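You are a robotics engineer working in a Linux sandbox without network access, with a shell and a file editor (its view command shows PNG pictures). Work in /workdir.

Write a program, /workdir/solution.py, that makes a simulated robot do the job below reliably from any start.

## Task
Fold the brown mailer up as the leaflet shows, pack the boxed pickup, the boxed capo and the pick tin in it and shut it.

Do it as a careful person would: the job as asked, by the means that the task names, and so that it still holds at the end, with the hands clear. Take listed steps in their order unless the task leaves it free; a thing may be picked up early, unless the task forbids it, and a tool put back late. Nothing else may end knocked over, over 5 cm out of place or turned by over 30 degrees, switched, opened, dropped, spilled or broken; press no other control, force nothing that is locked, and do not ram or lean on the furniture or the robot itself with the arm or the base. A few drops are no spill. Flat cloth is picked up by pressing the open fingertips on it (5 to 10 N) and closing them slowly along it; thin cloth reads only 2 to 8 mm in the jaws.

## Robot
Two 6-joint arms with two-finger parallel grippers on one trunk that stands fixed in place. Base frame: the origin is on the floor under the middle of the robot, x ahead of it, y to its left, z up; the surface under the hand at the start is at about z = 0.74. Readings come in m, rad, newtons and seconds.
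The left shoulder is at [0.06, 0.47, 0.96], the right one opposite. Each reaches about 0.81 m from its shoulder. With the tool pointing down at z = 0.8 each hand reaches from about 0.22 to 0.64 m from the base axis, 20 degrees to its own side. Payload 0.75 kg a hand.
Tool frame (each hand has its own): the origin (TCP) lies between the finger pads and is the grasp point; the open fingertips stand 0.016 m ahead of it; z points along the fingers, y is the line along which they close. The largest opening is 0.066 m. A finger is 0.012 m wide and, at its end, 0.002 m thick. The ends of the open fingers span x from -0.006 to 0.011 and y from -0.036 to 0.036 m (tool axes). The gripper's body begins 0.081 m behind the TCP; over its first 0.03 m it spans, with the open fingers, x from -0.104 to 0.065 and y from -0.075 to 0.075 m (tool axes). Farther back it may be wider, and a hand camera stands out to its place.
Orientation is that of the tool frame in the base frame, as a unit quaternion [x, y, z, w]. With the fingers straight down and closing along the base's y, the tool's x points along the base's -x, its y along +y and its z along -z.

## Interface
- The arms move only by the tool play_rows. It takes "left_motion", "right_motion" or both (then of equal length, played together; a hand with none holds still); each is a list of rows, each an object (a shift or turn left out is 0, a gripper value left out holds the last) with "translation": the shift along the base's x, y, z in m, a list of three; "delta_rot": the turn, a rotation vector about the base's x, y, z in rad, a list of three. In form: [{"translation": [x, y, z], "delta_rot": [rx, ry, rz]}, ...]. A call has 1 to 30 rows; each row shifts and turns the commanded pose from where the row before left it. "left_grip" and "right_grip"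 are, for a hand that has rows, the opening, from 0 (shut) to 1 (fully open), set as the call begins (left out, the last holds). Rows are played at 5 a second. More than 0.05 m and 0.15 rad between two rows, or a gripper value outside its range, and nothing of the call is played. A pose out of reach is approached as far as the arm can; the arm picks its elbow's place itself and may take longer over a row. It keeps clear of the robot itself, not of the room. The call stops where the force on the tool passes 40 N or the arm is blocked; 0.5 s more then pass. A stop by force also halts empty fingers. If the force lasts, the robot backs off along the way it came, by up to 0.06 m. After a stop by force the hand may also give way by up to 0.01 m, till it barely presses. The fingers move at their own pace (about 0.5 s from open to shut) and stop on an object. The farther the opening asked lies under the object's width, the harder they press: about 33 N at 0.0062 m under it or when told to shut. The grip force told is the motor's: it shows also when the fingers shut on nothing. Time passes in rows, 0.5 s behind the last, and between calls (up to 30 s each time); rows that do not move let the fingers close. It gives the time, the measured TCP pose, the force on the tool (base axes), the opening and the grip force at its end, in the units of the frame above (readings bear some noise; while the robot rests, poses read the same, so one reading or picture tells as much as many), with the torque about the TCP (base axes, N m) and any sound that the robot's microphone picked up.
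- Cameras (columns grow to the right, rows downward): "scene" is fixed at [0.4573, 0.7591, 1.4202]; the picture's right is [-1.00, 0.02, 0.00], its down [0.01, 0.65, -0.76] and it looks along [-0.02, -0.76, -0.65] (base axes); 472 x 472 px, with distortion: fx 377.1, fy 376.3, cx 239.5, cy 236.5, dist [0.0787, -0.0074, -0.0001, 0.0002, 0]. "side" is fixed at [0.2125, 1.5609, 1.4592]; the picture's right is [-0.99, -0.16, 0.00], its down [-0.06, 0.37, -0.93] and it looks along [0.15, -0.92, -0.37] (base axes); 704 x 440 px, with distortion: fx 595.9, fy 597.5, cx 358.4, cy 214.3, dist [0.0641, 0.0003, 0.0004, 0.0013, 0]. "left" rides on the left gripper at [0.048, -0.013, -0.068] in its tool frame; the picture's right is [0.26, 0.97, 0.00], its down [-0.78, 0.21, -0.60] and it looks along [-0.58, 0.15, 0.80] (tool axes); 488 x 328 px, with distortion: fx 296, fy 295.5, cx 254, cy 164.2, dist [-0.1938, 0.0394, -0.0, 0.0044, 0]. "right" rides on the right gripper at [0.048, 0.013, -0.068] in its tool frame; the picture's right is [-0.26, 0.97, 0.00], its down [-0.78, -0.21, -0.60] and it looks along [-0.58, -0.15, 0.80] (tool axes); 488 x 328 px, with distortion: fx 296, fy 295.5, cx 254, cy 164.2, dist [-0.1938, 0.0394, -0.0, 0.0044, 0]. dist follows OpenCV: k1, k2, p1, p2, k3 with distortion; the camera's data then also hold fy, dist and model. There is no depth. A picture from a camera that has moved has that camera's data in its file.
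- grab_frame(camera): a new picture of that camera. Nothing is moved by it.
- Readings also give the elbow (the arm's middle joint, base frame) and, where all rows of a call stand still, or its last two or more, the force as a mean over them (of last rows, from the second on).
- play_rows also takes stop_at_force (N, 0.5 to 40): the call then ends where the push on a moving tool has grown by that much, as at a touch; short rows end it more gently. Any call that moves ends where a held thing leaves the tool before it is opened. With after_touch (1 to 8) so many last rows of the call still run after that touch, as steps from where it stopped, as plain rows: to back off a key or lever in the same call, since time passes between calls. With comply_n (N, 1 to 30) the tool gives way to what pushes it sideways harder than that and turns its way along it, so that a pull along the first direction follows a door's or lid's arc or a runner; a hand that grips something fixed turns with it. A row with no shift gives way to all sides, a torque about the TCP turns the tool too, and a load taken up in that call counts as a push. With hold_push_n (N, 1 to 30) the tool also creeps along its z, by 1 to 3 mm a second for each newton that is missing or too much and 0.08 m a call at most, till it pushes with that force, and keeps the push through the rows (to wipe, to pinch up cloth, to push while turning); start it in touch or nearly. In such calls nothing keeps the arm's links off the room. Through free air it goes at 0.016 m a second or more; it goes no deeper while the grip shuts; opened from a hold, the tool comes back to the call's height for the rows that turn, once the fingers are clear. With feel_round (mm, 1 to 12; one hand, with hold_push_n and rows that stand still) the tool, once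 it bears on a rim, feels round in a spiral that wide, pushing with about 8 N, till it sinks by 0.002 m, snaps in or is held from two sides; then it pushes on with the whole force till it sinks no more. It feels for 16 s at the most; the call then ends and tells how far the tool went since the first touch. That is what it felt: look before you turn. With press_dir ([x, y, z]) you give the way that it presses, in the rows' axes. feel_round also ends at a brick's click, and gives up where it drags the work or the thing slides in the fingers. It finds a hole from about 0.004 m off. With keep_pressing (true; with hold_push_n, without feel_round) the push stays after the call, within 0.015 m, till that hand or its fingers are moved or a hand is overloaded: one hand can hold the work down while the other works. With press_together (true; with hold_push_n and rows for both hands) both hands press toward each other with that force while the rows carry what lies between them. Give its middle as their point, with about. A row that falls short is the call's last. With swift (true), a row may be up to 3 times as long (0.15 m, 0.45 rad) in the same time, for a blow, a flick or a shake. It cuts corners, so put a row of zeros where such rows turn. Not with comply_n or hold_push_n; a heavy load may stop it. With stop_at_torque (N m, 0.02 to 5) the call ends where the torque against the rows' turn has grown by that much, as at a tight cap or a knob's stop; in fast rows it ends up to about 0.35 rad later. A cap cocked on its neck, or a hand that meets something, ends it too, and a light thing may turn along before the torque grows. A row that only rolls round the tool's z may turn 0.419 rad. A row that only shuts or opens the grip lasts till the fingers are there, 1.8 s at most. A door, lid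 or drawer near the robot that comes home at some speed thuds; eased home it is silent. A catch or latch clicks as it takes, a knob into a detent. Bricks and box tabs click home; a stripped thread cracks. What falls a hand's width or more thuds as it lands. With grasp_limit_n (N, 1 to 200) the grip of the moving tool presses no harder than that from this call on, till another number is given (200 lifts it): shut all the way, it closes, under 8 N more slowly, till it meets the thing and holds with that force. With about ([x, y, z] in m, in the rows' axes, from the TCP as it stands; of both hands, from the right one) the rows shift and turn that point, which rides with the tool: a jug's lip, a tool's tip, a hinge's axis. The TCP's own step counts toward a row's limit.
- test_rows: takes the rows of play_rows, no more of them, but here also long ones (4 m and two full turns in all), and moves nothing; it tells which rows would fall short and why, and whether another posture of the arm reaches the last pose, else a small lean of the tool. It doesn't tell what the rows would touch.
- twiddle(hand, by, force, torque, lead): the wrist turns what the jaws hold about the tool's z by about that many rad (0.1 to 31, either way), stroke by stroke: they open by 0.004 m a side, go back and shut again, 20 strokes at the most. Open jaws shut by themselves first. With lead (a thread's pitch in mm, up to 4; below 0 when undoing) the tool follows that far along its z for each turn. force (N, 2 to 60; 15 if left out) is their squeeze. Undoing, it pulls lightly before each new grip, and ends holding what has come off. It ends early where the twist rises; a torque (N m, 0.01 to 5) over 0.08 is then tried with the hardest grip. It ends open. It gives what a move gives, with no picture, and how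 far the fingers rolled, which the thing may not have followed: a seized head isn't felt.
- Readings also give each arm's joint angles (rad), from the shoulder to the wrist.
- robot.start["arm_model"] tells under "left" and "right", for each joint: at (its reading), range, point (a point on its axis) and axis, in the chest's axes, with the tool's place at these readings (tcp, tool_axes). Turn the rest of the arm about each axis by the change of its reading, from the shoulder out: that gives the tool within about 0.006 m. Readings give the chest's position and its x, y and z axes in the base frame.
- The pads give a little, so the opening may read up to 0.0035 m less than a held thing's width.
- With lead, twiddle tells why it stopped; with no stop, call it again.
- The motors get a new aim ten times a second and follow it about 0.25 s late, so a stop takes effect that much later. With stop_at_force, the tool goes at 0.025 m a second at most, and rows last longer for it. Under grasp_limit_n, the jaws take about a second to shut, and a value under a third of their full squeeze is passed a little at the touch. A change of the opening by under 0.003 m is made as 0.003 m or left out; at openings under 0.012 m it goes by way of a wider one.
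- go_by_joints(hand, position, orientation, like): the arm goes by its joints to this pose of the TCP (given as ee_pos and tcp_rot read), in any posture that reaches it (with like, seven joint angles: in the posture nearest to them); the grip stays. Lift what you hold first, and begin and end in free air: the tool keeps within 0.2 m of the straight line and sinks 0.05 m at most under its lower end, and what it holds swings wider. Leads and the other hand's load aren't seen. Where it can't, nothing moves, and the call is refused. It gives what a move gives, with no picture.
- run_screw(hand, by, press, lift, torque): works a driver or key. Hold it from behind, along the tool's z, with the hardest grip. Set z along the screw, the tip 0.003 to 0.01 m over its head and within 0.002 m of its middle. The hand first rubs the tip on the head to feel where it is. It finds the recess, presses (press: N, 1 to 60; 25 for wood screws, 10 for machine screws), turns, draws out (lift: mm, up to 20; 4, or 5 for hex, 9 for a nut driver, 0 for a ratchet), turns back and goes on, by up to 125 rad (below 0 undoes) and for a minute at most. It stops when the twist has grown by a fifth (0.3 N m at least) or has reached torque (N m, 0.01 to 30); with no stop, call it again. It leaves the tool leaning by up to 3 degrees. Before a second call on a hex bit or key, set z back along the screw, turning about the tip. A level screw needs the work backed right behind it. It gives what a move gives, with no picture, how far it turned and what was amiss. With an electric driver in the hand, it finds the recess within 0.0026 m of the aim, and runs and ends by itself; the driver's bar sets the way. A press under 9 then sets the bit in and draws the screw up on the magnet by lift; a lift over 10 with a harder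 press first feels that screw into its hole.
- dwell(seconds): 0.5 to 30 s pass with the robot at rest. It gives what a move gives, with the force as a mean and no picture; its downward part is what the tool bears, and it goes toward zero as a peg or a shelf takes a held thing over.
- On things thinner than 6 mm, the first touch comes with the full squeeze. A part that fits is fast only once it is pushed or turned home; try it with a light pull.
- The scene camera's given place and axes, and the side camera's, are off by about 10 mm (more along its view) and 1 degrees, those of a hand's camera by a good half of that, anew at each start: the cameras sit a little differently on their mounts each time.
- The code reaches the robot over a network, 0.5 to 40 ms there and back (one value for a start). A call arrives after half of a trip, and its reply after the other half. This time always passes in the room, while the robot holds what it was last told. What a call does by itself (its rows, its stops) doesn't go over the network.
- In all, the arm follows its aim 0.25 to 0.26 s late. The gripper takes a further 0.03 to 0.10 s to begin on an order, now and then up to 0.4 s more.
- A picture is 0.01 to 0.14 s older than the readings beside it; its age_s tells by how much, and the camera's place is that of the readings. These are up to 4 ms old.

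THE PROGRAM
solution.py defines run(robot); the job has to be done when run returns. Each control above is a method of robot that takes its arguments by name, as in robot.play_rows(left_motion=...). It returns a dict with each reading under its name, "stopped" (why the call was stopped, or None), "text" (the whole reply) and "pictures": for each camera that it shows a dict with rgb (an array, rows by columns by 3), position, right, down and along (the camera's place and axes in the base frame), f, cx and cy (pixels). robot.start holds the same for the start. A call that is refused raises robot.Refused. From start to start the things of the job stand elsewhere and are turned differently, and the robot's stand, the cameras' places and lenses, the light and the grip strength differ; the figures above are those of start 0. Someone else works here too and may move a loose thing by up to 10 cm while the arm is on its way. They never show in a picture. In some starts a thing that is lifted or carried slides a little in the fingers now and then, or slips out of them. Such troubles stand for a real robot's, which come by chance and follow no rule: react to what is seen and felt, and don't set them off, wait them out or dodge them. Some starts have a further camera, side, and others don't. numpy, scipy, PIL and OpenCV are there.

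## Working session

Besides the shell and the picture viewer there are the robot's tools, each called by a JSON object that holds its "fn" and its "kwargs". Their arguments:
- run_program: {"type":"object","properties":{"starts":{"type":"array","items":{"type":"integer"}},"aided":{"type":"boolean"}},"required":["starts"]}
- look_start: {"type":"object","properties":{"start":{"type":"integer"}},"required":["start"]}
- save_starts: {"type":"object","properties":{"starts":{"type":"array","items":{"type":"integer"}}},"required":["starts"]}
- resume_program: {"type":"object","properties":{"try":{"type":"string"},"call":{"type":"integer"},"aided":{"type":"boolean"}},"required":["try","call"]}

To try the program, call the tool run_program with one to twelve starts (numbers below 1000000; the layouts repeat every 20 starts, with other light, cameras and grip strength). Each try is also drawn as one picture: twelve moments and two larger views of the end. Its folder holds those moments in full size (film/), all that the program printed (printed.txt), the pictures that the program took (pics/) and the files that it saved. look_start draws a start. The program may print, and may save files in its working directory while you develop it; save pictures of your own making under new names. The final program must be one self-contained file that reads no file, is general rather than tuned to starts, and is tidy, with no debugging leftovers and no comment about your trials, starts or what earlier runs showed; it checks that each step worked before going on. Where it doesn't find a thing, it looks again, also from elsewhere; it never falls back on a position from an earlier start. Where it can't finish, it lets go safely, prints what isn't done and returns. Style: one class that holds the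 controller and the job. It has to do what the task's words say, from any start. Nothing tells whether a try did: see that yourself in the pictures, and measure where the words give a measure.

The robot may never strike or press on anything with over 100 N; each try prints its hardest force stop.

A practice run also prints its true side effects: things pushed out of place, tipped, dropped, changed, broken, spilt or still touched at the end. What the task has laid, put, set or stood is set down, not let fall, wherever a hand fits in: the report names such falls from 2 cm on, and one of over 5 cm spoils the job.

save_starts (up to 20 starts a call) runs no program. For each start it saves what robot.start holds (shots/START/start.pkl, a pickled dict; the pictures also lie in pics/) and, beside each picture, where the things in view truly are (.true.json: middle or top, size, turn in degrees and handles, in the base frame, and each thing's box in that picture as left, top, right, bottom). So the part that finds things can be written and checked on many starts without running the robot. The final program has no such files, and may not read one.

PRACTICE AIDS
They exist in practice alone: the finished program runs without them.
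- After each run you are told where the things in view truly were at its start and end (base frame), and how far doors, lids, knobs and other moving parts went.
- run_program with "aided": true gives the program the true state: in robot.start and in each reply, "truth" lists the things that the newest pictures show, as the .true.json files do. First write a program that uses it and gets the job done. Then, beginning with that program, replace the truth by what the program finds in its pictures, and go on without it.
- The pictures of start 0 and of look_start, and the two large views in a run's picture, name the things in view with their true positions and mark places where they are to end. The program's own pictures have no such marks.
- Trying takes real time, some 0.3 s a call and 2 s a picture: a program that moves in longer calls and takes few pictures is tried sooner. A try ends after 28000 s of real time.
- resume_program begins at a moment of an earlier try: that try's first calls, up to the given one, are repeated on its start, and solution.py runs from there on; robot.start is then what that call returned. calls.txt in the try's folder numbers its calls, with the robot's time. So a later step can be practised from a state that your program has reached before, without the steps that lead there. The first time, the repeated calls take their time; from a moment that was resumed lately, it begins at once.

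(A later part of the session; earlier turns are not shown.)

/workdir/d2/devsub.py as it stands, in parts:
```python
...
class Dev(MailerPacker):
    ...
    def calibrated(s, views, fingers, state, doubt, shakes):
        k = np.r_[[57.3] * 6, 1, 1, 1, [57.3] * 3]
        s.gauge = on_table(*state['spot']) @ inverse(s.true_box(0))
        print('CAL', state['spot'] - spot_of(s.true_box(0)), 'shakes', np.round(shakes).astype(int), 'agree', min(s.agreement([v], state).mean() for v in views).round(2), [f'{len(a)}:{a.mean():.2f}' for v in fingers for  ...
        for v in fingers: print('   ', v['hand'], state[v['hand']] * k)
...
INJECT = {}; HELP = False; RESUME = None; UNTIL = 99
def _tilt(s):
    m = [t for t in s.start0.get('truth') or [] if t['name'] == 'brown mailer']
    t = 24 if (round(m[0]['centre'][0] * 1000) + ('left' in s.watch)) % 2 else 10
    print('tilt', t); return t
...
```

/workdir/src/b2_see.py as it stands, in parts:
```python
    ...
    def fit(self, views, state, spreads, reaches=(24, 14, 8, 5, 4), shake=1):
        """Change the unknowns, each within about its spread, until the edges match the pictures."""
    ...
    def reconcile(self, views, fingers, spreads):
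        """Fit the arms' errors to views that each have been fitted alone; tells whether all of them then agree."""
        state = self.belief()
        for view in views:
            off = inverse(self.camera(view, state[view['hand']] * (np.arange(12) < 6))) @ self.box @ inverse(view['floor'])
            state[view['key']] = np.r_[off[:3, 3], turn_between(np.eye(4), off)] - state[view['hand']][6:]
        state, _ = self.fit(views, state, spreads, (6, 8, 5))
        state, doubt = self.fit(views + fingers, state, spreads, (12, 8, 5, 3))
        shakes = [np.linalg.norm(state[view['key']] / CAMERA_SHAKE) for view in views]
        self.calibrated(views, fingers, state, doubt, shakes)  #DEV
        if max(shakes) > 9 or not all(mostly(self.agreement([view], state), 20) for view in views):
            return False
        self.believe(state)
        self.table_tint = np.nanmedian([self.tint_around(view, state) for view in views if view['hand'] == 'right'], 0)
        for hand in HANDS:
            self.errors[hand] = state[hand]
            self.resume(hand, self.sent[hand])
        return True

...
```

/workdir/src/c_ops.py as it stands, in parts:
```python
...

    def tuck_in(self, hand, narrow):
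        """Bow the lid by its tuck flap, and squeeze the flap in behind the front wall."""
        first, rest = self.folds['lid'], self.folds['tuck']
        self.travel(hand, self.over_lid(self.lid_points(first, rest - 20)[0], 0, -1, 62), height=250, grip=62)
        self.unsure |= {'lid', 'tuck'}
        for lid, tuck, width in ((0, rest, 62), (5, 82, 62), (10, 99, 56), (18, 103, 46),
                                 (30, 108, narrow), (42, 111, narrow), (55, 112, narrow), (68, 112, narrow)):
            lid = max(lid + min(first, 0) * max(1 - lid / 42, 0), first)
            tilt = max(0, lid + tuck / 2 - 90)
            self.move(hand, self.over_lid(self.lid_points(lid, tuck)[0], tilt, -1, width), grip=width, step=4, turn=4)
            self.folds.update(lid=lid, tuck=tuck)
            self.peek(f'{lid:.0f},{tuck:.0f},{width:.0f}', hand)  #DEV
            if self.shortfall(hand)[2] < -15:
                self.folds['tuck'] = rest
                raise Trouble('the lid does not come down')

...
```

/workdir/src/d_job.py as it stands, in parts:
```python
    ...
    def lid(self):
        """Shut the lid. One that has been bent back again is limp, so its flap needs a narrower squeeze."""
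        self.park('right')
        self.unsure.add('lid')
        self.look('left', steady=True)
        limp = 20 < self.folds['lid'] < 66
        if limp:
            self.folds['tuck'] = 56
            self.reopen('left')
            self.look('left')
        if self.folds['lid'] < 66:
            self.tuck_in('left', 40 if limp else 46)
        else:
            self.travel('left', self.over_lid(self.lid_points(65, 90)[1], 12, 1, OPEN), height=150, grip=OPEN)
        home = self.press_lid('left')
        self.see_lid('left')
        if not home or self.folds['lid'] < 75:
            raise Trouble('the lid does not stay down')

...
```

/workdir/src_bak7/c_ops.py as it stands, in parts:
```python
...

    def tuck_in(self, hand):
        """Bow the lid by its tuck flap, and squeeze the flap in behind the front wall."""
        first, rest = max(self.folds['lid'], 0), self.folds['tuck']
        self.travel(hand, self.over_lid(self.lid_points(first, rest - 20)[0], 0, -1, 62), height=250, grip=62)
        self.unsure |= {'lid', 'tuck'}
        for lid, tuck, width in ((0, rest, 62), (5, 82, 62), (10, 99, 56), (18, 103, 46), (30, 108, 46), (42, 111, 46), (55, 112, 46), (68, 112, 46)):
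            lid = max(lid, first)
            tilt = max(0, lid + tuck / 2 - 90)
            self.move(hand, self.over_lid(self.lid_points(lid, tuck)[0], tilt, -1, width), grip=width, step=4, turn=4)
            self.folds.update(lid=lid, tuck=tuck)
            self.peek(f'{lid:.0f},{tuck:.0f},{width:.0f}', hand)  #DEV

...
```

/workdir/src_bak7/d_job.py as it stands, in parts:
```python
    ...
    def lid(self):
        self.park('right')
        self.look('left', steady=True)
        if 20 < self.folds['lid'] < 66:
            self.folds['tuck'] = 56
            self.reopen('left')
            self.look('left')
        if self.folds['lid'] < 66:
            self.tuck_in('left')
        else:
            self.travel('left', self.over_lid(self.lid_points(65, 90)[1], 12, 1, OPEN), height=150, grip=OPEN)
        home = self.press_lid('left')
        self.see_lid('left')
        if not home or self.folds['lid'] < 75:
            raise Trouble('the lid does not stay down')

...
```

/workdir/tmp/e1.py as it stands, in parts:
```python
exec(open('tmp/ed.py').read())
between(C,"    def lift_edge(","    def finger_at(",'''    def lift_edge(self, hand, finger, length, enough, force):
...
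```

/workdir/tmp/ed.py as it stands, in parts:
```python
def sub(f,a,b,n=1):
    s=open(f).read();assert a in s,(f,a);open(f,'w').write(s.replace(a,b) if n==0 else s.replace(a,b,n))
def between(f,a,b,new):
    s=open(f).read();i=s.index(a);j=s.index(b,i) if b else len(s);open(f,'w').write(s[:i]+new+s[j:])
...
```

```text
WRONG 748 False {'right top': 12} {'right top': 49} [0. 2. 0.]
WRONG 760 False {'right top': 12} {'right top': 49} [ 1.  1. -0.]
WRONG 768 False {'right top': 12} {'right top': 49} [-0.  0.  0.]
WRONG 781 False {'right top': 12} {'right top': 50} [ 1.  1. -0.]
WRONG 815 False {'right top': 23} {'right top': 39} [-0.  1.  0.]
TROUBLE 815 the right top panel stands at 39 degrees ['right_hook', 'fold_up', 'expect']
WRONG 883 False {'right top': 30} {'right top': 50} [ 1.  0. -0.]
TROUBLE 883 the right top panel stands at 50 degrees ['right_hook', 'fold_up', 'expect']
last done: creasing the left side wall cpu 77

start 510: the program ran to its end; ended at 1305 s after 803 calls; force stops 2, the hardest at 40 N; side effects: order box is still touched; picture: runs/074_start510/film.png
truly, at the start (base frame, m): brown mailer middle [0.364, 0.233, 0.741], turned -77.0 degrees; boxed pickup middle [0.435, -0.225, 0.76], turned 19.0 degrees; brown mailer inside top [0.368, 0.234, 0.743], turned -77.0 degrees; boxed capo middle [0.384, -0.079, 0.758], turned 19.0 degrees; pick tin middle [0.409, -0.152, 0.757], turned 19.0 degrees; red goods board middle [0.41, -0.154, 0.744], turned 19.0 degrees; brown mailer front wall middle [0.27, 0.212, 0.741], turned to 0.0 degrees (shut 90.0, open 0.0); brown mailer back wall middle [0.458, 0.255, 0.741], turned to -0.0 degrees (shut 90.0, open 0.0); brown mailer left outer wall middle [0.334, 0.368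, 0.741], turned to 0.0 degrees (shut 90.0, open 0.0); brown mailer right inner wall middle [0.411, 0.026, 0.741], turned to 0.0 degrees (shut 90.0, open 0.0); brown mailer right outer wall middle [0.394, 0.099, 0.741], turned to 0.0 degrees (shut 90.0, open 0.0); brown mailer left front ear middle [0.244, 0.337, 0.741], turned to -0.0 degrees (shut 90.0, open 0.0); brown mailer right front ear middle [0.299, 0.088, 0.741], turned to -0.0 degrees (shut 90.0, open 0.0); brown mailer left back ear middle [0.428, 0.379, 0.741], turned to 0.0 degrees (shut 90.0, open 0.0); brown mailer left wall top middle [0.325, 0.405, 0.741], turned to 0.0 degrees (shut 90.0, open 0.0); brown mailer right back ear middle [0.484, 0.13, 0.741], turned to 0.0 degrees (shut 90.0, open 0.0)
truly, at the end (base frame, m): brown mailer middle [0.281, 0.207, 0.741], turned -94.0 degrees; boxed pickup middle [0.435, -0.225, 0.76], turned 19.0 degrees; brown mailer inside top [0.285, 0.207, 0.743], turned -94.0 degrees; boxed capo middle [0.384, -0.079, 0.758], turned 19.0 degrees; pick tin middle [0.409, -0.152, 0.757], turned 19.0 degrees; brown mailer right outer wall middle [0.272, 0.07, 0.742], turned to 0.0 degrees (shut 90.0, open 0.0); brown mailer right back ear middle [0.369, 0.101, 0.769], turned to 89.1 degrees (shut 90.0, open 0.0); brown mailer right wall top middle [0.269, 0.032, 0.742], turned to -0.0 degrees (shut 90.0, open 0.0); brown mailer front wall middle [0.186, 0.214, 0.742], turned to 0.1 degrees (shut 90.0, open 0.0); brown mailer back wall middle [0.377, 0.201, 0.741], turned to 0.0 degrees (shut 90.0, open 0.0); brown mailer right front ear middle [0.178, 0.087, 0.742], turned to -0.0 degrees (shut 90.0, open 0.0); brown mailer left inner wall middle [0.295, 0.404,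 0.792], turned to 1.2 degrees (shut 90.0, open 0.0); brown mailer right inner wall middle [0.267, -0.005, 0.742], turned to 0.0 degrees (shut 90.0, open 0.0); brown mailer left wall top middle [0.293, 0.379, 0.765], turned to 28.8 degrees (shut 90.0, open 0.0); brown mailer left back ear middle [0.383, 0.299, 0.769], turned to 93.1 degrees (shut 90.0, open 0.0); brown mailer left outer wall middle [0.291, 0.343, 0.752], turned to 17.5 degrees (shut 90.0, open 0.0)
truly, parts that move: brown mailer front wall turns from 90 (shut) to 0 (open) degrees: 0 at the start, 0 to 0.1 on the way, 0.1 at the end; brown mailer back wall turns from 90 (shut) to 0 (open) degrees: -0 at the start, -0.4 to -0 on the way, 0 at the end; brown mailer left outer wall turns from 90 (shut) to 0 (open) degrees: 0 at the start, 0 to 27.1 on the way, 17.5 at the end; brown mailer right inner wall turns from 90 (shut) to 0 (open) degrees: 0 at the start, 0 to 0 on the way, 0 at the end; brown mailer right outer wall turns from 90 (shut) to 0 (open) degrees: 0 at the start, 0 to 0.3 on the way, 0 at the end; brown mailer left front ear turns from 90 (shut) to 0 (open) degrees: -0 at the start, -0 to -0 on the way, 0 at the end; brown mailer right front ear turns from 90 (shut) to 0 (open) degrees: -0 at the start, -0 to -0 on the way, -0 at the end; brown mailer left back ear turns from 90 (shut) to 0 (open) degrees: 0 at the start, 0 to 155.8 on the way, 93.1 at the end
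TROUBLE 231 the left back ear panel stands at 11 degrees ['left_back_ear', 'fold_up', 'expect']
TROUBLE 401 the arm was stopped: stopped in row 22 (left hand): the force on the tool passed its limit at 40 N (the readings are from after the stop); the commanded pose is now the measured one ['left_hook', 'fold_up', 'fold_flat', 'push_over']
TROUBLE 505 the arm was stopped: stopped in row 19 (right hand): the force on the tool passed its limit at 40 N (the readings are from after the stop); the commanded pose is now the measured one ['left_hook', 'fold_up', 'fold_flat', 'push_over']
WRONG 544 False {'left top': 19} {'left top': 63} [-0.  1. -0.]
WRONG 556 False {'left top': 19} {'left top': 62} [-1. -0. -1.]
WRONG 564 False {'left top': 19} {'left top': 62} [ 0. -0. -0.]
WRONG 576 False {'left top': 19} {'left top': 61} [-0.  0. -0.]
WRONG 590 False {'left top': 26} {'left top': 43} [ 3.  2. -1.]
TROUBLE 590 the left top panel stands at 43 degrees ['left_hook', 'fold_up', 'expect']
WRONG 654 False {'left top': 29} {'left top': 52} [ 1.  0. -1.]
TROUBLE 654 the left top panel stands at 52 degrees ['left_hook', 'fold_up', 'expect']
WRONG 682 False {'left top': 29} {'left top': 51} [-1.  0. -1.]
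WRONG 690 False {'left top': 29} {'left top': 51} [ 1.  1. -1.]
WRONG 702 False {'left top': 28} {'left top': 51} [ 2.  1. -0.]
WRONG 736 False {'left top': 30} {'left top': 48} [ 1.  0. -1.]
TROUBLE 736 the left top panel stands at 48 degrees ['left_hook', 'fold_up', 'expect']
WRONG 800 False {'left top': 30} {'left top': 54} [ 1.  0. -1.]
TROUBLE 800 the left top panel stands at 54 degrees ['left_hook', 'fold_up', 'expect']
last done: folding the right back ear cpu 80

start 614: the program ran to its end; ended at 1471 s after 899 calls; force stops 5, the hardest at 40 N; side effects: order box is still touched; picture: runs/074_start614/film.png
truly, at the start (base frame, m): brown mailer middle [0.293, 0.119, 0.741], turned -103.0 degrees; boxed pickup middle [0.414, -0.248, 0.76], turned 113.0 degrees; brown mailer inside top [0.297, 0.118, 0.743], turned -103.0 degrees; boxed capo middle [0.273, -0.308, 0.758], turned 113.0 degrees; pick tin middle [0.344, -0.278, 0.757], turned 113.0 degrees; brown mailer right back ear middle [0.356, -0.026, 0.741], turned to 0.0 degrees (shut 90.0, open 0.0); brown mailer back wall middle [0.386, 0.098, 0.741], turned to -0.0 degrees (shut 90.0, open 0.0); brown mailer right outer wall middle [0.262, -0.015, 0.741], turned to 0.0 degrees (shut 90.0, open 0.0); brown mailer right wall top middle [0.253, -0.052, 0.741], turned to 0.0 degrees (shut 90.0, open 0.0); brown mailer right lid wing middle [0.452, -0.038, 0.741], turned to 0.0 degrees (shut 90.0, open 0.0); orange patch cord middle [0.569, -0.364, 0.752]; brown mailer lid middle [0.478, 0.077, 0.741], turned to -0.0 degrees (shut 90.0, open 0.0); red goods board middle [0.345, -0.277, 0.744], turned 113.0 degrees; brown mailer right inner wall middle [0.245, -0.089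, 0.741], turned to 0.0 degrees (shut 90.0, open 0.0); orange jack plug middle [0.552, -0.246, 0.756], turned -179.0 degrees; brown mailer right front ear middle [0.172, 0.016, 0.741], turned to -0.0 degrees (shut 90.0, open 0.0)
truly, at the end (base frame, m): brown mailer middle [0.291, 0.232, 0.741], turned -93.0 degrees; boxed pickup middle [0.414, -0.248, 0.76], turned 113.0 degrees; brown mailer inside top [0.295, 0.232, 0.743], turned -93.0 degrees; boxed capo middle [0.273, -0.308, 0.758], turned 113.0 degrees; pick tin middle [0.344, -0.278, 0.757], turned 113.0 degrees; brown mailer left outer wall middle [0.297, 0.37, 0.742], turned to 0.4 degrees (shut 90.0, open 0.0); brown mailer back wall middle [0.387, 0.227, 0.742], turned to 0.0 degrees (shut 90.0, open 0.0); brown mailer left back ear middle [0.39, 0.327, 0.769], turned to 90.4 degrees (shut 90.0, open 0.0); brown mailer right inner wall middle [0.282, 0.045, 0.807], turned to -18.7 degrees (shut 90.0, open 0.0); brown mailer front wall middle [0.195, 0.236, 0.742], turned to 0.0 degrees (shut 90.0, open 0.0); brown mailer right wall top middle [0.284, 0.08, 0.795], turned to -12.4 degrees (shut 90.0, open 0.0); brown mailer left inner wall middle [0.299, 0.4, 0.783], turned to 6.4 degrees (shut 90.0, open 0.0); brown mailer left wall top middle [0.299, 0.404, 0.746], turned to 89.2 degrees (shut 90.0, open 0.0); brown mailer left front ear middle [0.202, 0.364, 0.742], turned to 1.0 degrees (shut 90.0, open 0.0); brown mailer right outer wall middle [0.285, 0.105, 0.767], turned to 48.1 degrees (shut 90.0, open 0.0); brown mailer right back ear middle [0.381, 0.128, 0.769], turned to 89.9 degrees (shut 90.0, open 0.0)
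truly, parts that move: brown mailer right back ear turns from 90 (shut) to 0 (open) degrees: 0 at the start, 0 to 152.1 on the way, 89.9 at the end; brown mailer back wall turns from 90 (shut) to 0 (open) degrees: -0 at the start, -0.3 to 0.3 on the way, 0 at the end; brown mailer right outer wall turns from 90 (shut) to 0 (open) degrees: 0 at the start, 0 to 90.1 on the way, 48.1 at the end; brown mailer right wall top turns from 90 (shut) to 0 (open) degrees: 0 at the start, -33 to 25 on the way, -12.4 at the end; brown mailer right lid wing turns from 90 (shut) to 0 (open) degrees: 0 at the start, 0 to 0.3 on the way, 0.3 at the end; brown mailer lid turns from 90 (shut) to 0 (open) degrees: -0 at the start, -0.3 to 0.2 on the way, -0.2 at the end; brown mailer right inner wall turns from 90 (shut) to 0 (open) degrees: 0 at the start, -46 to 17.2 on the way, -18.7 at the end; brown mailer right front ear turns from 90 (shut) to 0 (open) degrees: -0 at the start, -0 to 0.5 on the way, 0.4 at the end
'right outer': 24, 'right top': 17} {'right outer': 0, 'right top': 43} [ 1. -1. -0.]
WRONG 658 False {'right top': 16} {'right top': 46} [ 1.  1. -0.]
WRONG 666 False {'right top': 16} {'right top': 46} [ 1.  1. -1.]
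WRONG 677 False {'right top': 16} {'right top': 46} [ 2.  1. -0.]
TROUBLE 683 the arm was stopped: stopped in row 18 (right hand): the force on the tool passed its limit at 40 N (the readings are from after the stop); the commanded pose is now the measured one ['right_hook', 'fold_up', 'fold_flat', 'push_over']
WRONG 721 False {'right outer': 26, 'right top': 16} {'right outer': 0, 'right top': 51} [-0. -1. -0.]
WRONG 733 False {'right outer': 25, 'right top': 16} {'right outer': 0, 'right top': 51} [ 1.  1. -1.]
WRONG 741 False {'right outer': 25, 'right top': 16} {'right outer': 0, 'right top': 51} [ 1. -1. -0.]
WRONG 752 False {'right outer': 25, 'right top': 16} {'right outer': 0, 'right top': 50} [ 1.  2. -1.]
TROUBLE 758 the arm was stopped: stopped in row 17 (right hand): the force on the tool passed its limit at 40 N (the readings are from after the stop); the commanded pose is now the measured one ['right_hook', 'fold_up', 'fold_flat', 'push_over']
WRONG 796 False {'right outer': 27, 'right top': 15} {'right outer': 0, 'right top': 54} [ 1. -2.  0.]
WRONG 808 False {'right outer': 26, 'right top': 15} {'right outer': 0, 'right top': 45} [ 2. -1. -1.]
WRONG 816 False {'right outer': 26, 'right top': 15} {'right outer': 0, 'right top': 45} [-0. -0. -1.]
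WRONG 827 False {'right outer': 26, 'right top': 15} {'right outer': 0, 'right top': 51} [ 4.  1. -1.]
TROUBLE 833 the arm was stopped: stopped in row 18 (right hand): the force on the tool passed its limit at 40 N (the readings are from after the stop); the commanded pose is now the measured one ['right_hook', 'fold_up', 'fold_flat', 'push_over']
WRONG 851 False {'right outer': 29, 'right top': 11} {'right outer': 0, 'right top': 57} [ 1. -2. -0.]
WRONG 863 False {'right outer': 28, 'right top': 11} {'right outer': 0, 'right top': 49} [ 3.  0. -1.]
WRONG 871 False {'right outer': 28, 'right top': 11} {'right outer': 0, 'right top': 49} [ 1.  1. -1.]
WRONG 882 False {'right outer': 28, 'right top': 11} {'right outer': 0, 'right top': 52} [ 2.  1. -1.]
WRONG 896 False {'right outer': 48, 'right top': -31} {'right outer': 0, 'right top': 51} [ 5. -2. -0.]
TROUBLE 896 the right top panel stands at 51 degrees ['right_hook', 'fold_up', 'expect']
last done: creasing the left side wall cpu 80

start 605: the program ran to its end; ended at 1426 s after 930 calls; force stops 7, the hardest at 40 N; side effects: order box is still touched; order box right side is still touched; order box right roll is still touched; order box right inner is still touched; picture: runs/074_start605/film.png
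truly, at the start (base frame, m): brown mailer middle [0.307, 0.24, 0.741], turned -77.0 degrees; boxed pickup middle [0.345, -0.133, 0.76], turned -132.0 degrees; brown mailer inside top [0.311, 0.241, 0.743], turned -77.0 degrees; boxed capo middle [0.46, -0.235, 0.758], turned -132.0 degrees; pick tin middle [0.403, -0.184, 0.757], turned -132.0 degrees; brown mailer right outer wall middle [0.338, 0.105, 0.741], turned to 0.0 degrees (shut 90.0, open 0.0); brown mailer right wall top middle [0.346, 0.068, 0.741], turned to 0.0 degrees (shut 90.0, open 0.0); brown mailer right front ear middle [0.243, 0.095, 0.741], turned to -0.0 degrees (shut 90.0, open 0.0); brown mailer right back ear middle [0.428, 0.136, 0.741], turned to 0.0 degrees (shut 90.0, open 0.0); brown mailer right inner wall middle [0.354, 0.032, 0.741], turned to 0.0 degrees (shut 90.0, open 0.0); brown mailer front wall middle [0.214, 0.219, 0.741], turned to 0.0 degrees (shut 90.0, open 0.0); brown mailer back wall middle [0.401, 0.261, 0.741], turned to -0.0 degrees (shut 90.0, open 0.0); red goods board middle [0.401, -0.183, 0.744], turned -132.0 degrees; brown mailer right lid wing middle [0.519, 0.166, 0.741], turned to 0.0 degrees (shut 90.0, open 0.0); brown mailer lid middle [0.493, 0.281, 0.741], turned to -0.0 degrees (shut 90.0, open 0.0); brown mailer left outer wall middle [0.277, 0.374, 0.741], turned to 0.0 degrees (shut 90.0, open 0.0)
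truly, at the end (base frame, m): brown mailer middle [0.298, 0.234, 0.741], turned -94.0 degrees; boxed pickup middle [0.345, -0.133, 0.76], turned -132.0 degrees; brown mailer inside top [0.302, 0.234, 0.743], turned -94.0 degrees; boxed capo middle [0.46, -0.235, 0.758], turned -132.0 degrees; pick tin middle [0.403, -0.184, 0.757], turned -132.0 degrees; brown mailer right wall top middle [0.288, 0.087, 0.799], turned to 6.6 degrees (shut 90.0, open 0.0); brown mailer right outer wall middle [0.29, 0.11, 0.769], turned to 52.6 degrees (shut 90.0, open 0.0); brown mailer right inner wall middle [0.287, 0.069, 0.832], turned to 1.9 degrees (shut 90.0, open 0.0); brown mailer left outer wall middle [0.306, 0.372, 0.742], turned to 0.3 degrees (shut 90.0, open 0.0); brown mailer right back ear middle [0.386, 0.129, 0.769], turned to 90.6 degrees (shut 90.0, open 0.0); brown mailer back wall middle [0.394, 0.228, 0.742], turned to 0.0 degrees (shut 90.0, open 0.0); brown mailer front wall middle [0.202, 0.24, 0.742], turned to 0.0 degrees (shut 90.0, open 0.0); brown mailer left back ear middle [0.398, 0.328, 0.769], turned to 90.3 degrees (shut 90.0, open 0.0); brown mailer right front ear middle [0.195, 0.113, 0.742], turned to 0.5 degrees (shut 90.0, open 0.0); brown mailer left front ear middle [0.211, 0.367, 0.742], turned to 0.9 degrees (shut 90.0, open 0.0); brown mailer left inner wall middle [0.309, 0.406, 0.777], turned to 86.2 degrees (shut 90.0, open 0.0)
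truly, parts that move: brown mailer right outer wall turns from 90 (shut) to 0 (open) degrees: 0 at the start, 0 to 52.7 on the way, 52.6 at the end; brown mailer right wall top turns from 90 (shut) to 0 (open) degrees: 0 at the start, 0 to 26.9 on the way, 6.6 at the end; brown mailer right front ear turns from 90 (shut) to 0 (open) degrees: -0 at the start, -0 to 0.6 on the way, 0.5 at the end; brown mailer right back ear turns from 90 (shut) to 0 (open) degrees: 0 at the start, 0 to 152.7 on the way, 90.6 at the end; brown mailer right inner wall turns from 90 (shut) to 0 (open) degrees: 0 at the start, 0 to 16.5 on the way, 1.9 at the end; brown mailer front wall turns from 90 (shut) to 0 (open) degrees: 0 at the start, 0 to 0.1 on the way, 0 at the end; brown mailer back wall turns from 90 (shut) to 0 (open) degrees: -0 at the start, -0.2 to 0.2 on the way, 0 at the end; brown mailer right lid wing turns from 90 (shut) to 0 (open) degrees: 0 at the start, 0 to 0.4 on the way, 0.4 at the end
 the arm was stopped: stopped in row 18 (right hand): the force on the tool passed its limit at 40 N (the readings are from after the stop); the commanded pose is now the measured one ['right_hook', 'fold_up', 'fold_flat', 'push_over']
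WRONG 654 False {'right top': 16} {'right top': 60} [-1.  1.  1.]
WRONG 666 False {'right top': 15} {'right top': 62} [-0. -1.  0.]
WRONG 674 False {'right top': 15} {'right top': 62} [-0. -1.  0.]
WRONG 686 False {'right top': 15} {'right top': 62} [0. 0. 0.]
TROUBLE 692 the arm was stopped: stopped in row 19 (right hand): the force on the tool passed its limit at 40 N (the readings are from after the stop); the commanded pose is now the measured one ['right_hook', 'fold_up', 'fold_flat', 'push_over']
WRONG 730 False {'right top': 16} {'right top': 47} [ 0.  1. -0.]
WRONG 742 False {'right top': 15} {'right top': 42} [-0.  0. -0.]
WRONG 750 False {'right top': 15} {'right top': 42} [ 0. -2.  0.]
WRONG 763 False {'right top': 15} {'right top': 41} [-0. -0. -0.]
TROUBLE 769 the arm was stopped: stopped in row 17 (right hand): the force on the tool passed its limit at 40 N (the readings are from after the stop); the commanded pose is now the measured one ['right_hook', 'fold_up', 'fold_flat', 'push_over']
WRONG 810 False {'right top': 16} {'right top': 45} [-1.  0.  1.]
WRONG 822 False {'right top': 15} {'right top': 38} [-1.  0. -0.]
WRONG 830 False {'right top': 15} {'right top': 38} [ 0. -2.  0.]
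WRONG 844 False {'right top': 15} {'right top': 38} [0. 0. 0.]
TROUBLE 850 the arm was stopped: stopped in row 18 (right hand): the force on the tool passed its limit at 40 N (the readings are from after the stop); the commanded pose is now the measured one ['right_hook', 'fold_up', 'fold_flat', 'push_over']
WRONG 888 False {'right top': 16, 'right back ear': 91} {'right top': 42, 'right back ear': 114} [-0.  1. -0.]
WRONG 900 False {'right top': 15, 'right back ear': 91} {'right top': 42, 'right back ear': 115} [-0. -0. -0.]
WRONG 908 False {'right top': 15, 'right back ear': 91} {'right top': 42, 'right back ear': 115} [ 1. -0. -0.]
WRONG 921 False {'right top': 15, 'right back ear': 91} {'right top': 44, 'right back ear': 115} [-0.  0. -0.]
TROUBLE 927 the arm was stopped: stopped in row 19 (right hand): the force on the tool passed its limit at 40 N (the readings are from after the stop); the commanded pose is now the measured one ['right_hook', 'fold_up', 'fold_flat', 'push_over']
last done: creasing the left side wall cpu 87

start 708: the program ran to its end; ended at 1535 s after 1000 calls; force stops 8, the hardest at 48 N; side effects: order box is still touched; order box right roll is still touched; order box right inner is still touched; picture: runs/074_start708/film.png
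truly, at the start (base frame, m): brown mailer middle [0.367, 0.207, 0.741], turned -71.0 degrees; boxed pickup middle [0.457, -0.231, 0.76], turned 65.0 degrees; brown mailer inside top [0.371, 0.208, 0.743], turned -71.0 degrees; boxed capo middle [0.317, -0.166, 0.758], turned 65.0 degrees; pick tin middle [0.387, -0.199, 0.757], turned 65.0 degrees; red goods board middle [0.389, -0.2, 0.744], turned 65.0 degrees; brown mailer right inner wall middle [0.437, 0.006, 0.741], turned to 0.0 degrees (shut 90.0, open 0.0); brown mailer right front ear middle [0.32, 0.056, 0.741], turned to -0.0 degrees (shut 90.0, open 0.0); brown mailer right wall top middle [0.425, 0.041, 0.741], turned to 0.0 degrees (shut 90.0, open 0.0); brown mailer front wall middle [0.277, 0.176, 0.741], turned to 0.0 degrees (shut 90.0, open 0.0); brown mailer right outer wall middle [0.413, 0.077, 0.741], turned to 0.0 degrees (shut 90.0, open 0.0); brown mailer left front ear middle [0.236, 0.297, 0.741], turned to -0.0 degrees (shut 90.0, open 0.0); brown mailer back wall middle [0.458, 0.239, 0.741], turned to -0.0 degrees (shut 90.0, open 0.0); brown mailer left outer wall middle [0.322, 0.338, 0.741], turned to 0.0 degrees (shut 90.0, open 0.0); brown mailer right back ear middle [0.499, 0.118, 0.741], turned to 0.0 degrees (shut 90.0, open 0.0); brown mailer left wall top middle [0.31, 0.373, 0.741], turned to 0.0 degrees (shut 90.0, open 0.0)
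truly, at the end (base frame, m): brown mailer middle [0.301, 0.244, 0.741], turned -91.0 degrees; boxed pickup middle [0.457, -0.231, 0.76], turned 65.0 degrees; brown mailer inside top [0.305, 0.244, 0.743], turned -91.0 degrees; boxed capo middle [0.317, -0.166, 0.758], turned 65.0 degrees; pick tin middle [0.387, -0.199, 0.757], turned 65.0 degrees; brown mailer right wall top middle [0.298, 0.081, 0.781], turned to 19.7 degrees (shut 90.0, open 0.0); brown mailer right outer wall middle [0.299, 0.112, 0.76], turned to 32.6 degrees (shut 90.0, open 0.0); brown mailer right inner wall middle [0.298, 0.062, 0.814], turned to 8.8 degrees (shut 90.0, open 0.0); brown mailer right back ear middle [0.394, 0.142, 0.769], turned to 88.6 degrees (shut 90.0, open 0.0); brown mailer left outer wall middle [0.304, 0.382, 0.746], turned to 7.7 degrees (shut 90.0, open 0.0); brown mailer front wall middle [0.206, 0.246, 0.742], turned to 0.0 degrees (shut 90.0, open 0.0); brown mailer back wall middle [0.398, 0.242, 0.742], turned to 0.0 degrees (shut 90.0, open 0.0); brown mailer left back ear middle [0.398, 0.342, 0.769], turned to 90.6 degrees (shut 90.0, open 0.0); brown mailer right front ear middle [0.204, 0.119, 0.742], turned to 0.4 degrees (shut 90.0, open 0.0); brown mailer left inner wall middle [0.305, 0.408, 0.791], turned to 4.6 degrees (shut 90.0, open 0.0); brown mailer left front ear middle [0.209, 0.374, 0.742], turned to 1.2 degrees (shut 90.0, open 0.0)
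truly, parts that move: brown mailer right inner wall turns from 90 (shut) to 0 (open) degrees: 0 at the start, 0 to 16.8 on the way, 8.8 at the end; brown mailer right front ear turns from 90 (shut) to 0 (open) degrees: -0 at the start, -0 to 7.2 on the way, 0.4 at the end; brown mailer right wall top turns from 90 (shut) to 0 (open) degrees: 0 at the start, 0 to 23.4 on the way, 19.7 at the end; brown mailer front wall turns from 90 (shut) to 0 (open) degrees: 0 at the start, -1.1 to 0.1 on the way, 0 at the end; brown mailer right outer wall turns from 90 (shut) to 0 (open) degrees: 0 at the start, 0 to 39.7 on the way, 32.6 at the end; brown mailer left front ear turns from 90 (shut) to 0 (open) degrees: -0 at the start, -1.4 to 1.4 on the way, 1.2 at the end; brown mailer back wall turns from 90 (shut) to 0 (open) degrees: -0 at the start, -0.4 to 1.1 on the way, 0 at the end; brown mailer left outer wall turns from 90 (shut) to 0 (open) degrees: 0 at the start, 0 to 19.1 on the way, 7.7 at the end
m after the stop); the commanded pose is now the measured one ['left_hook', 'fold_up', 'fold_flat', 'push_over']
TROUBLE 615 the arm was stopped: stopped in row 19 (right hand): the force on the tool passed its limit at 42 N (the readings are from after the stop); the commanded pose is now the measured one ['right_hook', 'fold_up', 'fold_flat', 'push_over']
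WRONG 654 False {'right top': 13} {'right top': 32} [ 2. -1. -0.]
WRONG 686 False {'right top': 13} {'right top': 35} [ 2. -1.  0.]
TROUBLE 692 the arm was stopped: stopped in row 18 (right hand): the force on the tool passed its limit at 40 N (the readings are from after the stop); the commanded pose is now the measured one ['right_hook', 'fold_up', 'fold_flat', 'push_over']
WRONG 730 False {'right top': 13} {'right top': 34} [ 2. -1.  0.]
WRONG 762 False {'right top': 13} {'right top': 35} [ 1. -0. -0.]
TROUBLE 768 the arm was stopped: stopped in row 18 (right hand): the force on the tool passed its limit at 40 N (the readings are from after the stop); the commanded pose is now the measured one ['right_hook', 'fold_up', 'fold_flat', 'push_over']
WRONG 806 False {'right top': 13} {'right top': 40} [ 3. -1. -0.]
TROUBLE 843 the arm was stopped: stopped in row 18 (right hand): the force on the tool passed its limit at 40 N (the readings are from after the stop); the commanded pose is now the measured one ['right_hook', 'fold_up', 'fold_flat', 'push_over']
WRONG 881 False {'right top': 13} {'right top': 38} [ 3. -2.  0.]
WRONG 893 False {'right top': 13} {'right top': 39} [ 1.  1. -1.]
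WRONG 901 False {'right top': 13} {'right top': 40} [-0.  0. -0.]
WRONG 913 False {'right top': 13} {'right top': 37} [ 3.  1. -0.]
TROUBLE 919 the arm was stopped: stopped in row 17 (right hand): the force on the tool passed its limit at 40 N (the readings are from after the stop); the commanded pose is now the measured one ['right_hook', 'fold_up', 'fold_flat', 'push_over']
WRONG 960 False {'right top': 13} {'right top': 40} [ 2. -1.  0.]
WRONG 972 False {'right top': 13} {'right top': 40} [-0.  1. -1.]
WRONG 980 False {'right top': 13} {'right top': 41} [-0.  0. -0.]
WRONG 991 False {'right top': 13} {'right top': 40} [ 2.  2. -1.]
TROUBLE 997 the arm was stopped: stopped in row 17 (right hand): the force on the tool passed its limit at 40 N (the readings are from after the stop); the commanded pose is now the measured one ['right_hook', 'fold_up', 'fold_flat', 'push_over']
last done: creasing the left side wall cpu 100
```

```bash
cd /workdir; for d in runs/074_start*; do echo "== $(basename $d)"; awk '/CHECK 2 /{p=1} /CHECK 4 /{p=0} p' $d/out.txt | grep -E 'tilt|caught:| up:|free:|trouble:|slipped' | head -9 | sed -E 's/box\[[^]]*\]//; s/ w0.0.*//' | cut -c1-90 | tr '\n' '|' | cut -c1-640; echo; done
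```

```text
== 074_start505
416 caught:  LT=25 LI=15 w52.0 e[-5.  2. -0.]|tilt 10|421 trouble:  LT=15 LI=30 w56.6 e[0. 0. 0.]|tilt 10|456 up:  LO=8 LT=26 LI=45 w54.5 e[-4. -1.  1.]|461 free:  LT=17 LI=83 w54.1 e[ 0. -0.  2.]|513 caught:  RT=24 RI=15 w47.6 e[ 5.  2. -2.]|tilt 24|516 up:  RT=6 RI=0 w48.1 e[ 1. -1. -0.]|

== 074_start510
399 caught:  LO=2 LT=24 LI=15 w54.6 e[-5.  0. -1.]|tilt 24|404 trouble:  LT=20 LI=8 w58.3 e[0. 0. 0.]|466 slipped:  LO=0 LT=9 LI=0 w66.0 e[ 1. -3. -1.]|501 caught:  LO=10 LT=24 LI=11 w33.2 e[-3.  0.  1.]|tilt 24|504 up:  LO=18 LT=25 w33.2 e[-3. -1. -0.]|508 trouble:  LO=26 LT=27 LI=5 w33.2 e[0. 0. 0.]|tilt 24|

== 074_start511
446 caught:  LBE=93 LT=24 LI=16 w54.8 e[-5.  2. -1.]|tilt 10|449 up:  LT=6 LI=1 w54.8 e[-1.  1. -1.]|454 free:   w54.8 e[-1.  2. -2.]|466 trouble:   w65.8 e[0. 2. 0.]|524 caught:  LO=7 LT=22 LI=14 w38.6 e[-2.  2. -0.]|tilt 10|527 up:  LO=12 LT=46 LI=16 w38.6 e[-3.  2. -1.]|532 free:  LT=92 LI=6 w38.0 e[-0.  0.  0.]|

== 074_start518
497 caught:  LBE=94 LO=2 LT=23 LI=15 w55.0 e[-3.  1. -2.]|tilt 10|500 up:  LO=0 LT=5 LI=0 w55.0 e[ 1. -0. -1.]|505 free:   w55.0 e[ 2. -1. -2.]|512 trouble:   w66.0 e[ 1. -2. -2.]|572 caught:  LO=8 LT=20 LI=12 w45.1 e[-2.  1. -2.]|tilt 10|575 up:  LO=13 LT=46 LI=15 w45.3 e[-2.  1. -2.]|580 free:  LT=91 LI=7 w44.7 e[ 1. -0. -2.]|

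== 074_start605
479 caught:  LT=22 LI=16 w51.2 e[-7.  1. -1.]|tilt 10|484 trouble:  LT=9 LI=19 w54.9 e[0. 0. 0.]|tilt 10|520 up:  LO=10 LT=24 LI=45 w54.2 e[-3.  0. -0.]|525 free:  LT=14 LI=87 w53.9 e[ 2. -1. -1.]|576 caught:  RT=27 RI=16 w52.4 e[ 4.  1. -1.]|tilt 24|581 trouble:  RT=19 RI=13|

== 074_start614
408 caught:  LT=22 LI=16 LO=3 LBE=90 w54.3 e[-4. -0.  2.]|tilt 10|411 up:  LT=5 LI=0 LO=0 w54.7 e[ 2. -2.  2.]|416 free:   w54.7 e[ 1. -1.  3.]|423 trouble:   w65.7 e[ 0. -2.  3.]|482 caught:  LT=28 LI=17 LO=3 w40.7 e[-2.  2.  4.]|tilt 10|485 up:  LT=54 LO=8 w40.7 e[-2.  1.  3.]|490 free:  LT=90 LI=7 w40.3 e[2. 0. 3.]|

== 074_start700
432 caught:  LO=2 LT=24 LI=15 w50.8 e[-5.  2. -0.]|tilt 24|437 trouble:  LO=-0 LT=9 LI=0 w54.8 e[0. 0. 0.]|498 slipped:   w65.9 e[ 0. -1.  0.]|533 slipped:   w65.6 e[ 1. -1. -1.]|567 slipped:   w65.6 e[ 0. -2.  0.]|570 trouble:   w65.6 e[ 0. -2.  0.]|645 slipped:   w65.9 e[-1. -1.  1.]|679 slipped:   w65.9 e[ 1. -2.  1.]|

== 074_start708
379 caught:  LT=25 LI=16 w52.5 e[-5.  0. -0.]|tilt 10|382 up:  LT=6 LI=1 w52.0 e[-0. -1.  1.]|387 free:   w52.0 e[-0. -2.  1.]|394 trouble:   w66.0 e[ 1. -1. -1.]|452 caught:  LO=7 LT=22 LI=14 w35.4 e[-2.  1.  1.]|tilt 10|455 up:  LO=10 LT=51 LI=16 w35.4 e[-3.  1.  1.]|459 trouble:  LO=-0 LT=155 LI=-13 w37.6 e[0. 0. 0.]|
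```

```bash
cd /workdir && for d in 511 518 614 708 700; do echo "== $d"; awk '/CHECK 2 /{p=1} /CHECK 4 /{p=0} p' runs/074_start$d/out.txt | grep -E 'slid' | head -4 | cut -c1-130; done; for d in runs/074_start*; do echo "$(basename $d) $(stat -c %y $d/out.txt | cut -c12-19) $(grep -c . $d/calls.txt) $(grep -c grab_frame $d/calls.txt)"; done; ls -la --time-style=full-iso runs/074_start511 | head -12
```

```text
== 511
    slid0.5 10:3/55/2.7 18:6/55/2.7 26:10/55/3.2 33:14/55/2.3 40:24/55/2.0
    slid3.2 10:12/47/2.2 18:17/45/1.8 26:21/39/1.6 33:22/39/1.0
    slid0.2 10:3/55/2.7 18:8/52/3.2 26:13/52/3.7 33:19/52/2.5 38:21/52/2.5
== 518
    slid2.5 10:3/55/1.8 18:6/55/2.2 26:9/55/2.0 33:13/55/2.9 40:23/55/1.9
    slid1.8 10:11/52/2.4 18:16/49/2.5 26:21/46/2.0 33:22/45/1.9 36:20/45/1.3
    slid1.2 10:4/46/2.9 18:7/46/2.9 26:14/46/3.1 30:1/37/0.0
    slid1.9 10:8/43/2.7 18:12/40/3.3 26:1/37/0.0
== 614
    slid2.2 10:3/54/2.0 18:6/54/2.5 26:10/54/2.4 33:13/54/2.9 40:22/54/1.6
    slid2.0 10:11/52/1.9 18:16/50/2.5 26:20/46/1.9 33:24/46/1.9 38:28/41/1.1
    slid-0.6 10:3/54/2.0 18:6/54/3.2 26:12/54/2.3 33:19/54/2.4 38:25/54/2.0
== 708
    slid1.7 10:3/53/3.2 18:6/53/2.7 26:11/53/2.7 33:15/53/2.5 40:25/52/2.1
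    slid4.7 10:13/43/2.8 18:19/39/2.2 26:21/35/1.3 33:22/35/1.3
    slid3.9 10:3/46/2.8 18:7/44/2.2 26:12/44/3.0 33:19/44/2.7 36:21/44/2.3
== 700
    slid2.6 10:3/51/3.2 18:7/51/2.5 26:10/51/2.1 33:14/51/2.2 40:24/51/1.9
    slid5.6 10:16/41/2.4 18:21/35/1.8 26:21/35/0.8 30:21/35/0.4
    slid6.6 10:20/33/1.4 18:20/33/1.5 26:21/33/1.0 33:21/32/1.0 36:22/32/0.6
    slid6.6 10:19/36/1.9 18:21/32/1.3 26:21/32/1.8 30:21/32/0.1
074_start505 04:18:37 886 129
074_start510 04:17:16 803 124
074_start511 04:10:48 679 100
074_start518 04:27:03 1090 158
074_start605 04:17:41 930 136
074_start614 04:20:08 899 135
074_start700 04:23:38 1018 118
074_start708 04:21:45 1000 149
total 51848
drwxr-xr-x   4 agent agent     4096 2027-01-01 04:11:18.052330791 +0000 .
drwxr-xr-x 162 agent agent     4096 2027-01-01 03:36:52.152243655 +0000 ..
-rw-r--r--   1 agent agent    14501 1970-01-01 00:00:00.000000000 +0000 calls.txt
-rw-r--r--   1 agent agent  5141475 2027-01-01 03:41:49.782334611 +0000 ck_0.pkl
-rw-r--r--   1 agent agent  5140597 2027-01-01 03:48:30.111578528 +0000 ck_1.pkl
-rw-r--r--   1 agent agent  5140607 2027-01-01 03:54:24.979174409 +0000 ck_2.pkl
-rw-r--r--   1 agent agent  5140515 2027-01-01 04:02:42.390738416 +0000 ck_3.pkl
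-rw-r--r--   1 agent agent  5140534 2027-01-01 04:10:48.043161551 +0000 ck_4.pkl
drwxr-xr-x   2 agent agent     4096 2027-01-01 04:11:17.872330784 +0000 film
-rw-r--r--   1 agent agent  1190087 1970-01-01 00:00:00.000000000 +0000 film.png
-rw-r--r--   1 agent agent 26020442 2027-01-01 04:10:48.112329529 +0000 log.pkl
```

```bash
cd /workdir && rm -rf src_try074 && mv src src_try074 && cp -r src_bak8 src && python - <<'E'
exec(open('tmp/ed.py').read())
between(D,"def _tilt(s):","", "")
sub(C,"def tuck_in(self, hand, narrow):","def tuck_in(self, hand):")
sub(C,"(30, 108, narrow), (42, 111, narrow), (55, 112, narrow), (68, 112, narrow)","(30, 108, 46), (42, 111, 46), (55, 112, 46), (68, 112, 46)")
sub(J,'''"""Shut the lid. One that has been bent back again is limp, so its flap needs a narrower squeeze."""''','''"""Shut the lid; if it stands half shut with its flap out, bend it back first."""''')
sub(J,'''        limp = 20 < self.folds['lid'] < 66
        if limp:
''','''        if 20 < self.folds['lid'] < 66:
''')
sub(J,"self.tuck_in('left', 40 if limp else 46)","self.tuck_in('left')")
sub(B,"state, doubt = self.fit(views + fingers, state, spreads, (12, 8, 5, 3))","state, _ = self.fit(views + fingers, state, spreads, (12, 8, 5, 3))")
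sub(B,"self.calibrated(views, fingers, state, doubt, shakes)","self.calibrated(views, fingers, state, None, shakes)")
E
cat > fin.sh <<'E'
cat src/a_head.py src/a2_sight.py src/b_arm.py src/b2_see.py src/c_ops.py src/d_job.py | grep -v '#DEV' > solution.py
E
sh fin.sh; cat > tmp/lint.py <<'E'
import ast,re,builtins,collections
src=open('solution.py').read();T=ast.parse(src)
names=collections.Counter(re.findall(r'[A-Za-z_]\w*',src))
print('once:',[n for n in {x.name for x in ast.walk(T) if isinstance(x,(ast.FunctionDef,ast.ClassDef))}|{t.id for x in T.body if isinstance(x,ast.Assign) for t in ast.walk(x) if isinstance(t,ast.Name)}|{a.name.split('.')[0] for x in T.body if isinstance(x,(ast.Import,ast.ImportFrom)) for a in x.names} if names[n]<2])
cls=[x for x in T.body if isinstance(x,ast.ClassDef) and x.name=='MailerPacker'][0]
have={x.name for x in cls.body if isinstance(x,ast.FunctionDef)}|{x.attr for x in ast.walk(cls) if isinstance(x,ast.Attribute) and isinstance(x.ctx,ast.Store)}
print('missing attrs:',{x.attr for x in ast.walk(cls) if isinstance(x,ast.Attribute) and isinstance(x.value,ast.Name) and x.value.id=='self'}-have)
G={};exec(src,G)
for f in [x for x in T.body+cls.body if isinstance(x,ast.FunctionDef)]:
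    st={x.id for x in ast.walk(f) if isinstance(x,ast.Name) and isinstance(x.ctx,ast.Store)}|{x.arg for x in ast.walk(f) if isinstance(x,ast.arg)}|{x.name for x in ast.walk(f) if isinstance(x,(ast.FunctionDef,ast.ExceptHandler)) and x is not f and x.name}
    ld={x.id for x in ast.walk(f) if isinstance(x,ast.Name) and isinstance(x.ctx,ast.Load)}
    if st-ld-{'_','self'}:print('unused',f.name,st-ld-{'_'})
    if ld-st-set(G)-set(dir(builtins)):print('undefined',f.name,ld-st-set(G)-set(dir(builtins)))
print(len(src.split('\n')),'lines; longest',max(map(len,src.split('\n'))), sum(len(l)>130 for l in src.split('\n')))
E
python tmp/lint.py; grep -n "truth\|open(\|print(" solution.py; tail -3 d2/devsub.py | cut -c1-100
```

```text
once: ['numpy', '__init__']
missing attrs: set()
unused slack {'low'}
1741 lines; longest 141 17
1441:    def reopen(self, hand):
1669:            self.reopen('left')
1724:                print(f'Trouble in {what}: {trouble}.')
1736:        print('Not done: ' + ', '.join(left) + '.' if left else 'The mailer is folded, packed and shut.')
        say('last done:', done, f'cpu {time.process_time():.0f}')
        pickle.dump(dict(log=d.log, mount=d.mount, start=d.start0), open('log.pkl', 'wb'))
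INJECT = {}; HELP = False; RESUME = None; UNTIL = 99
```

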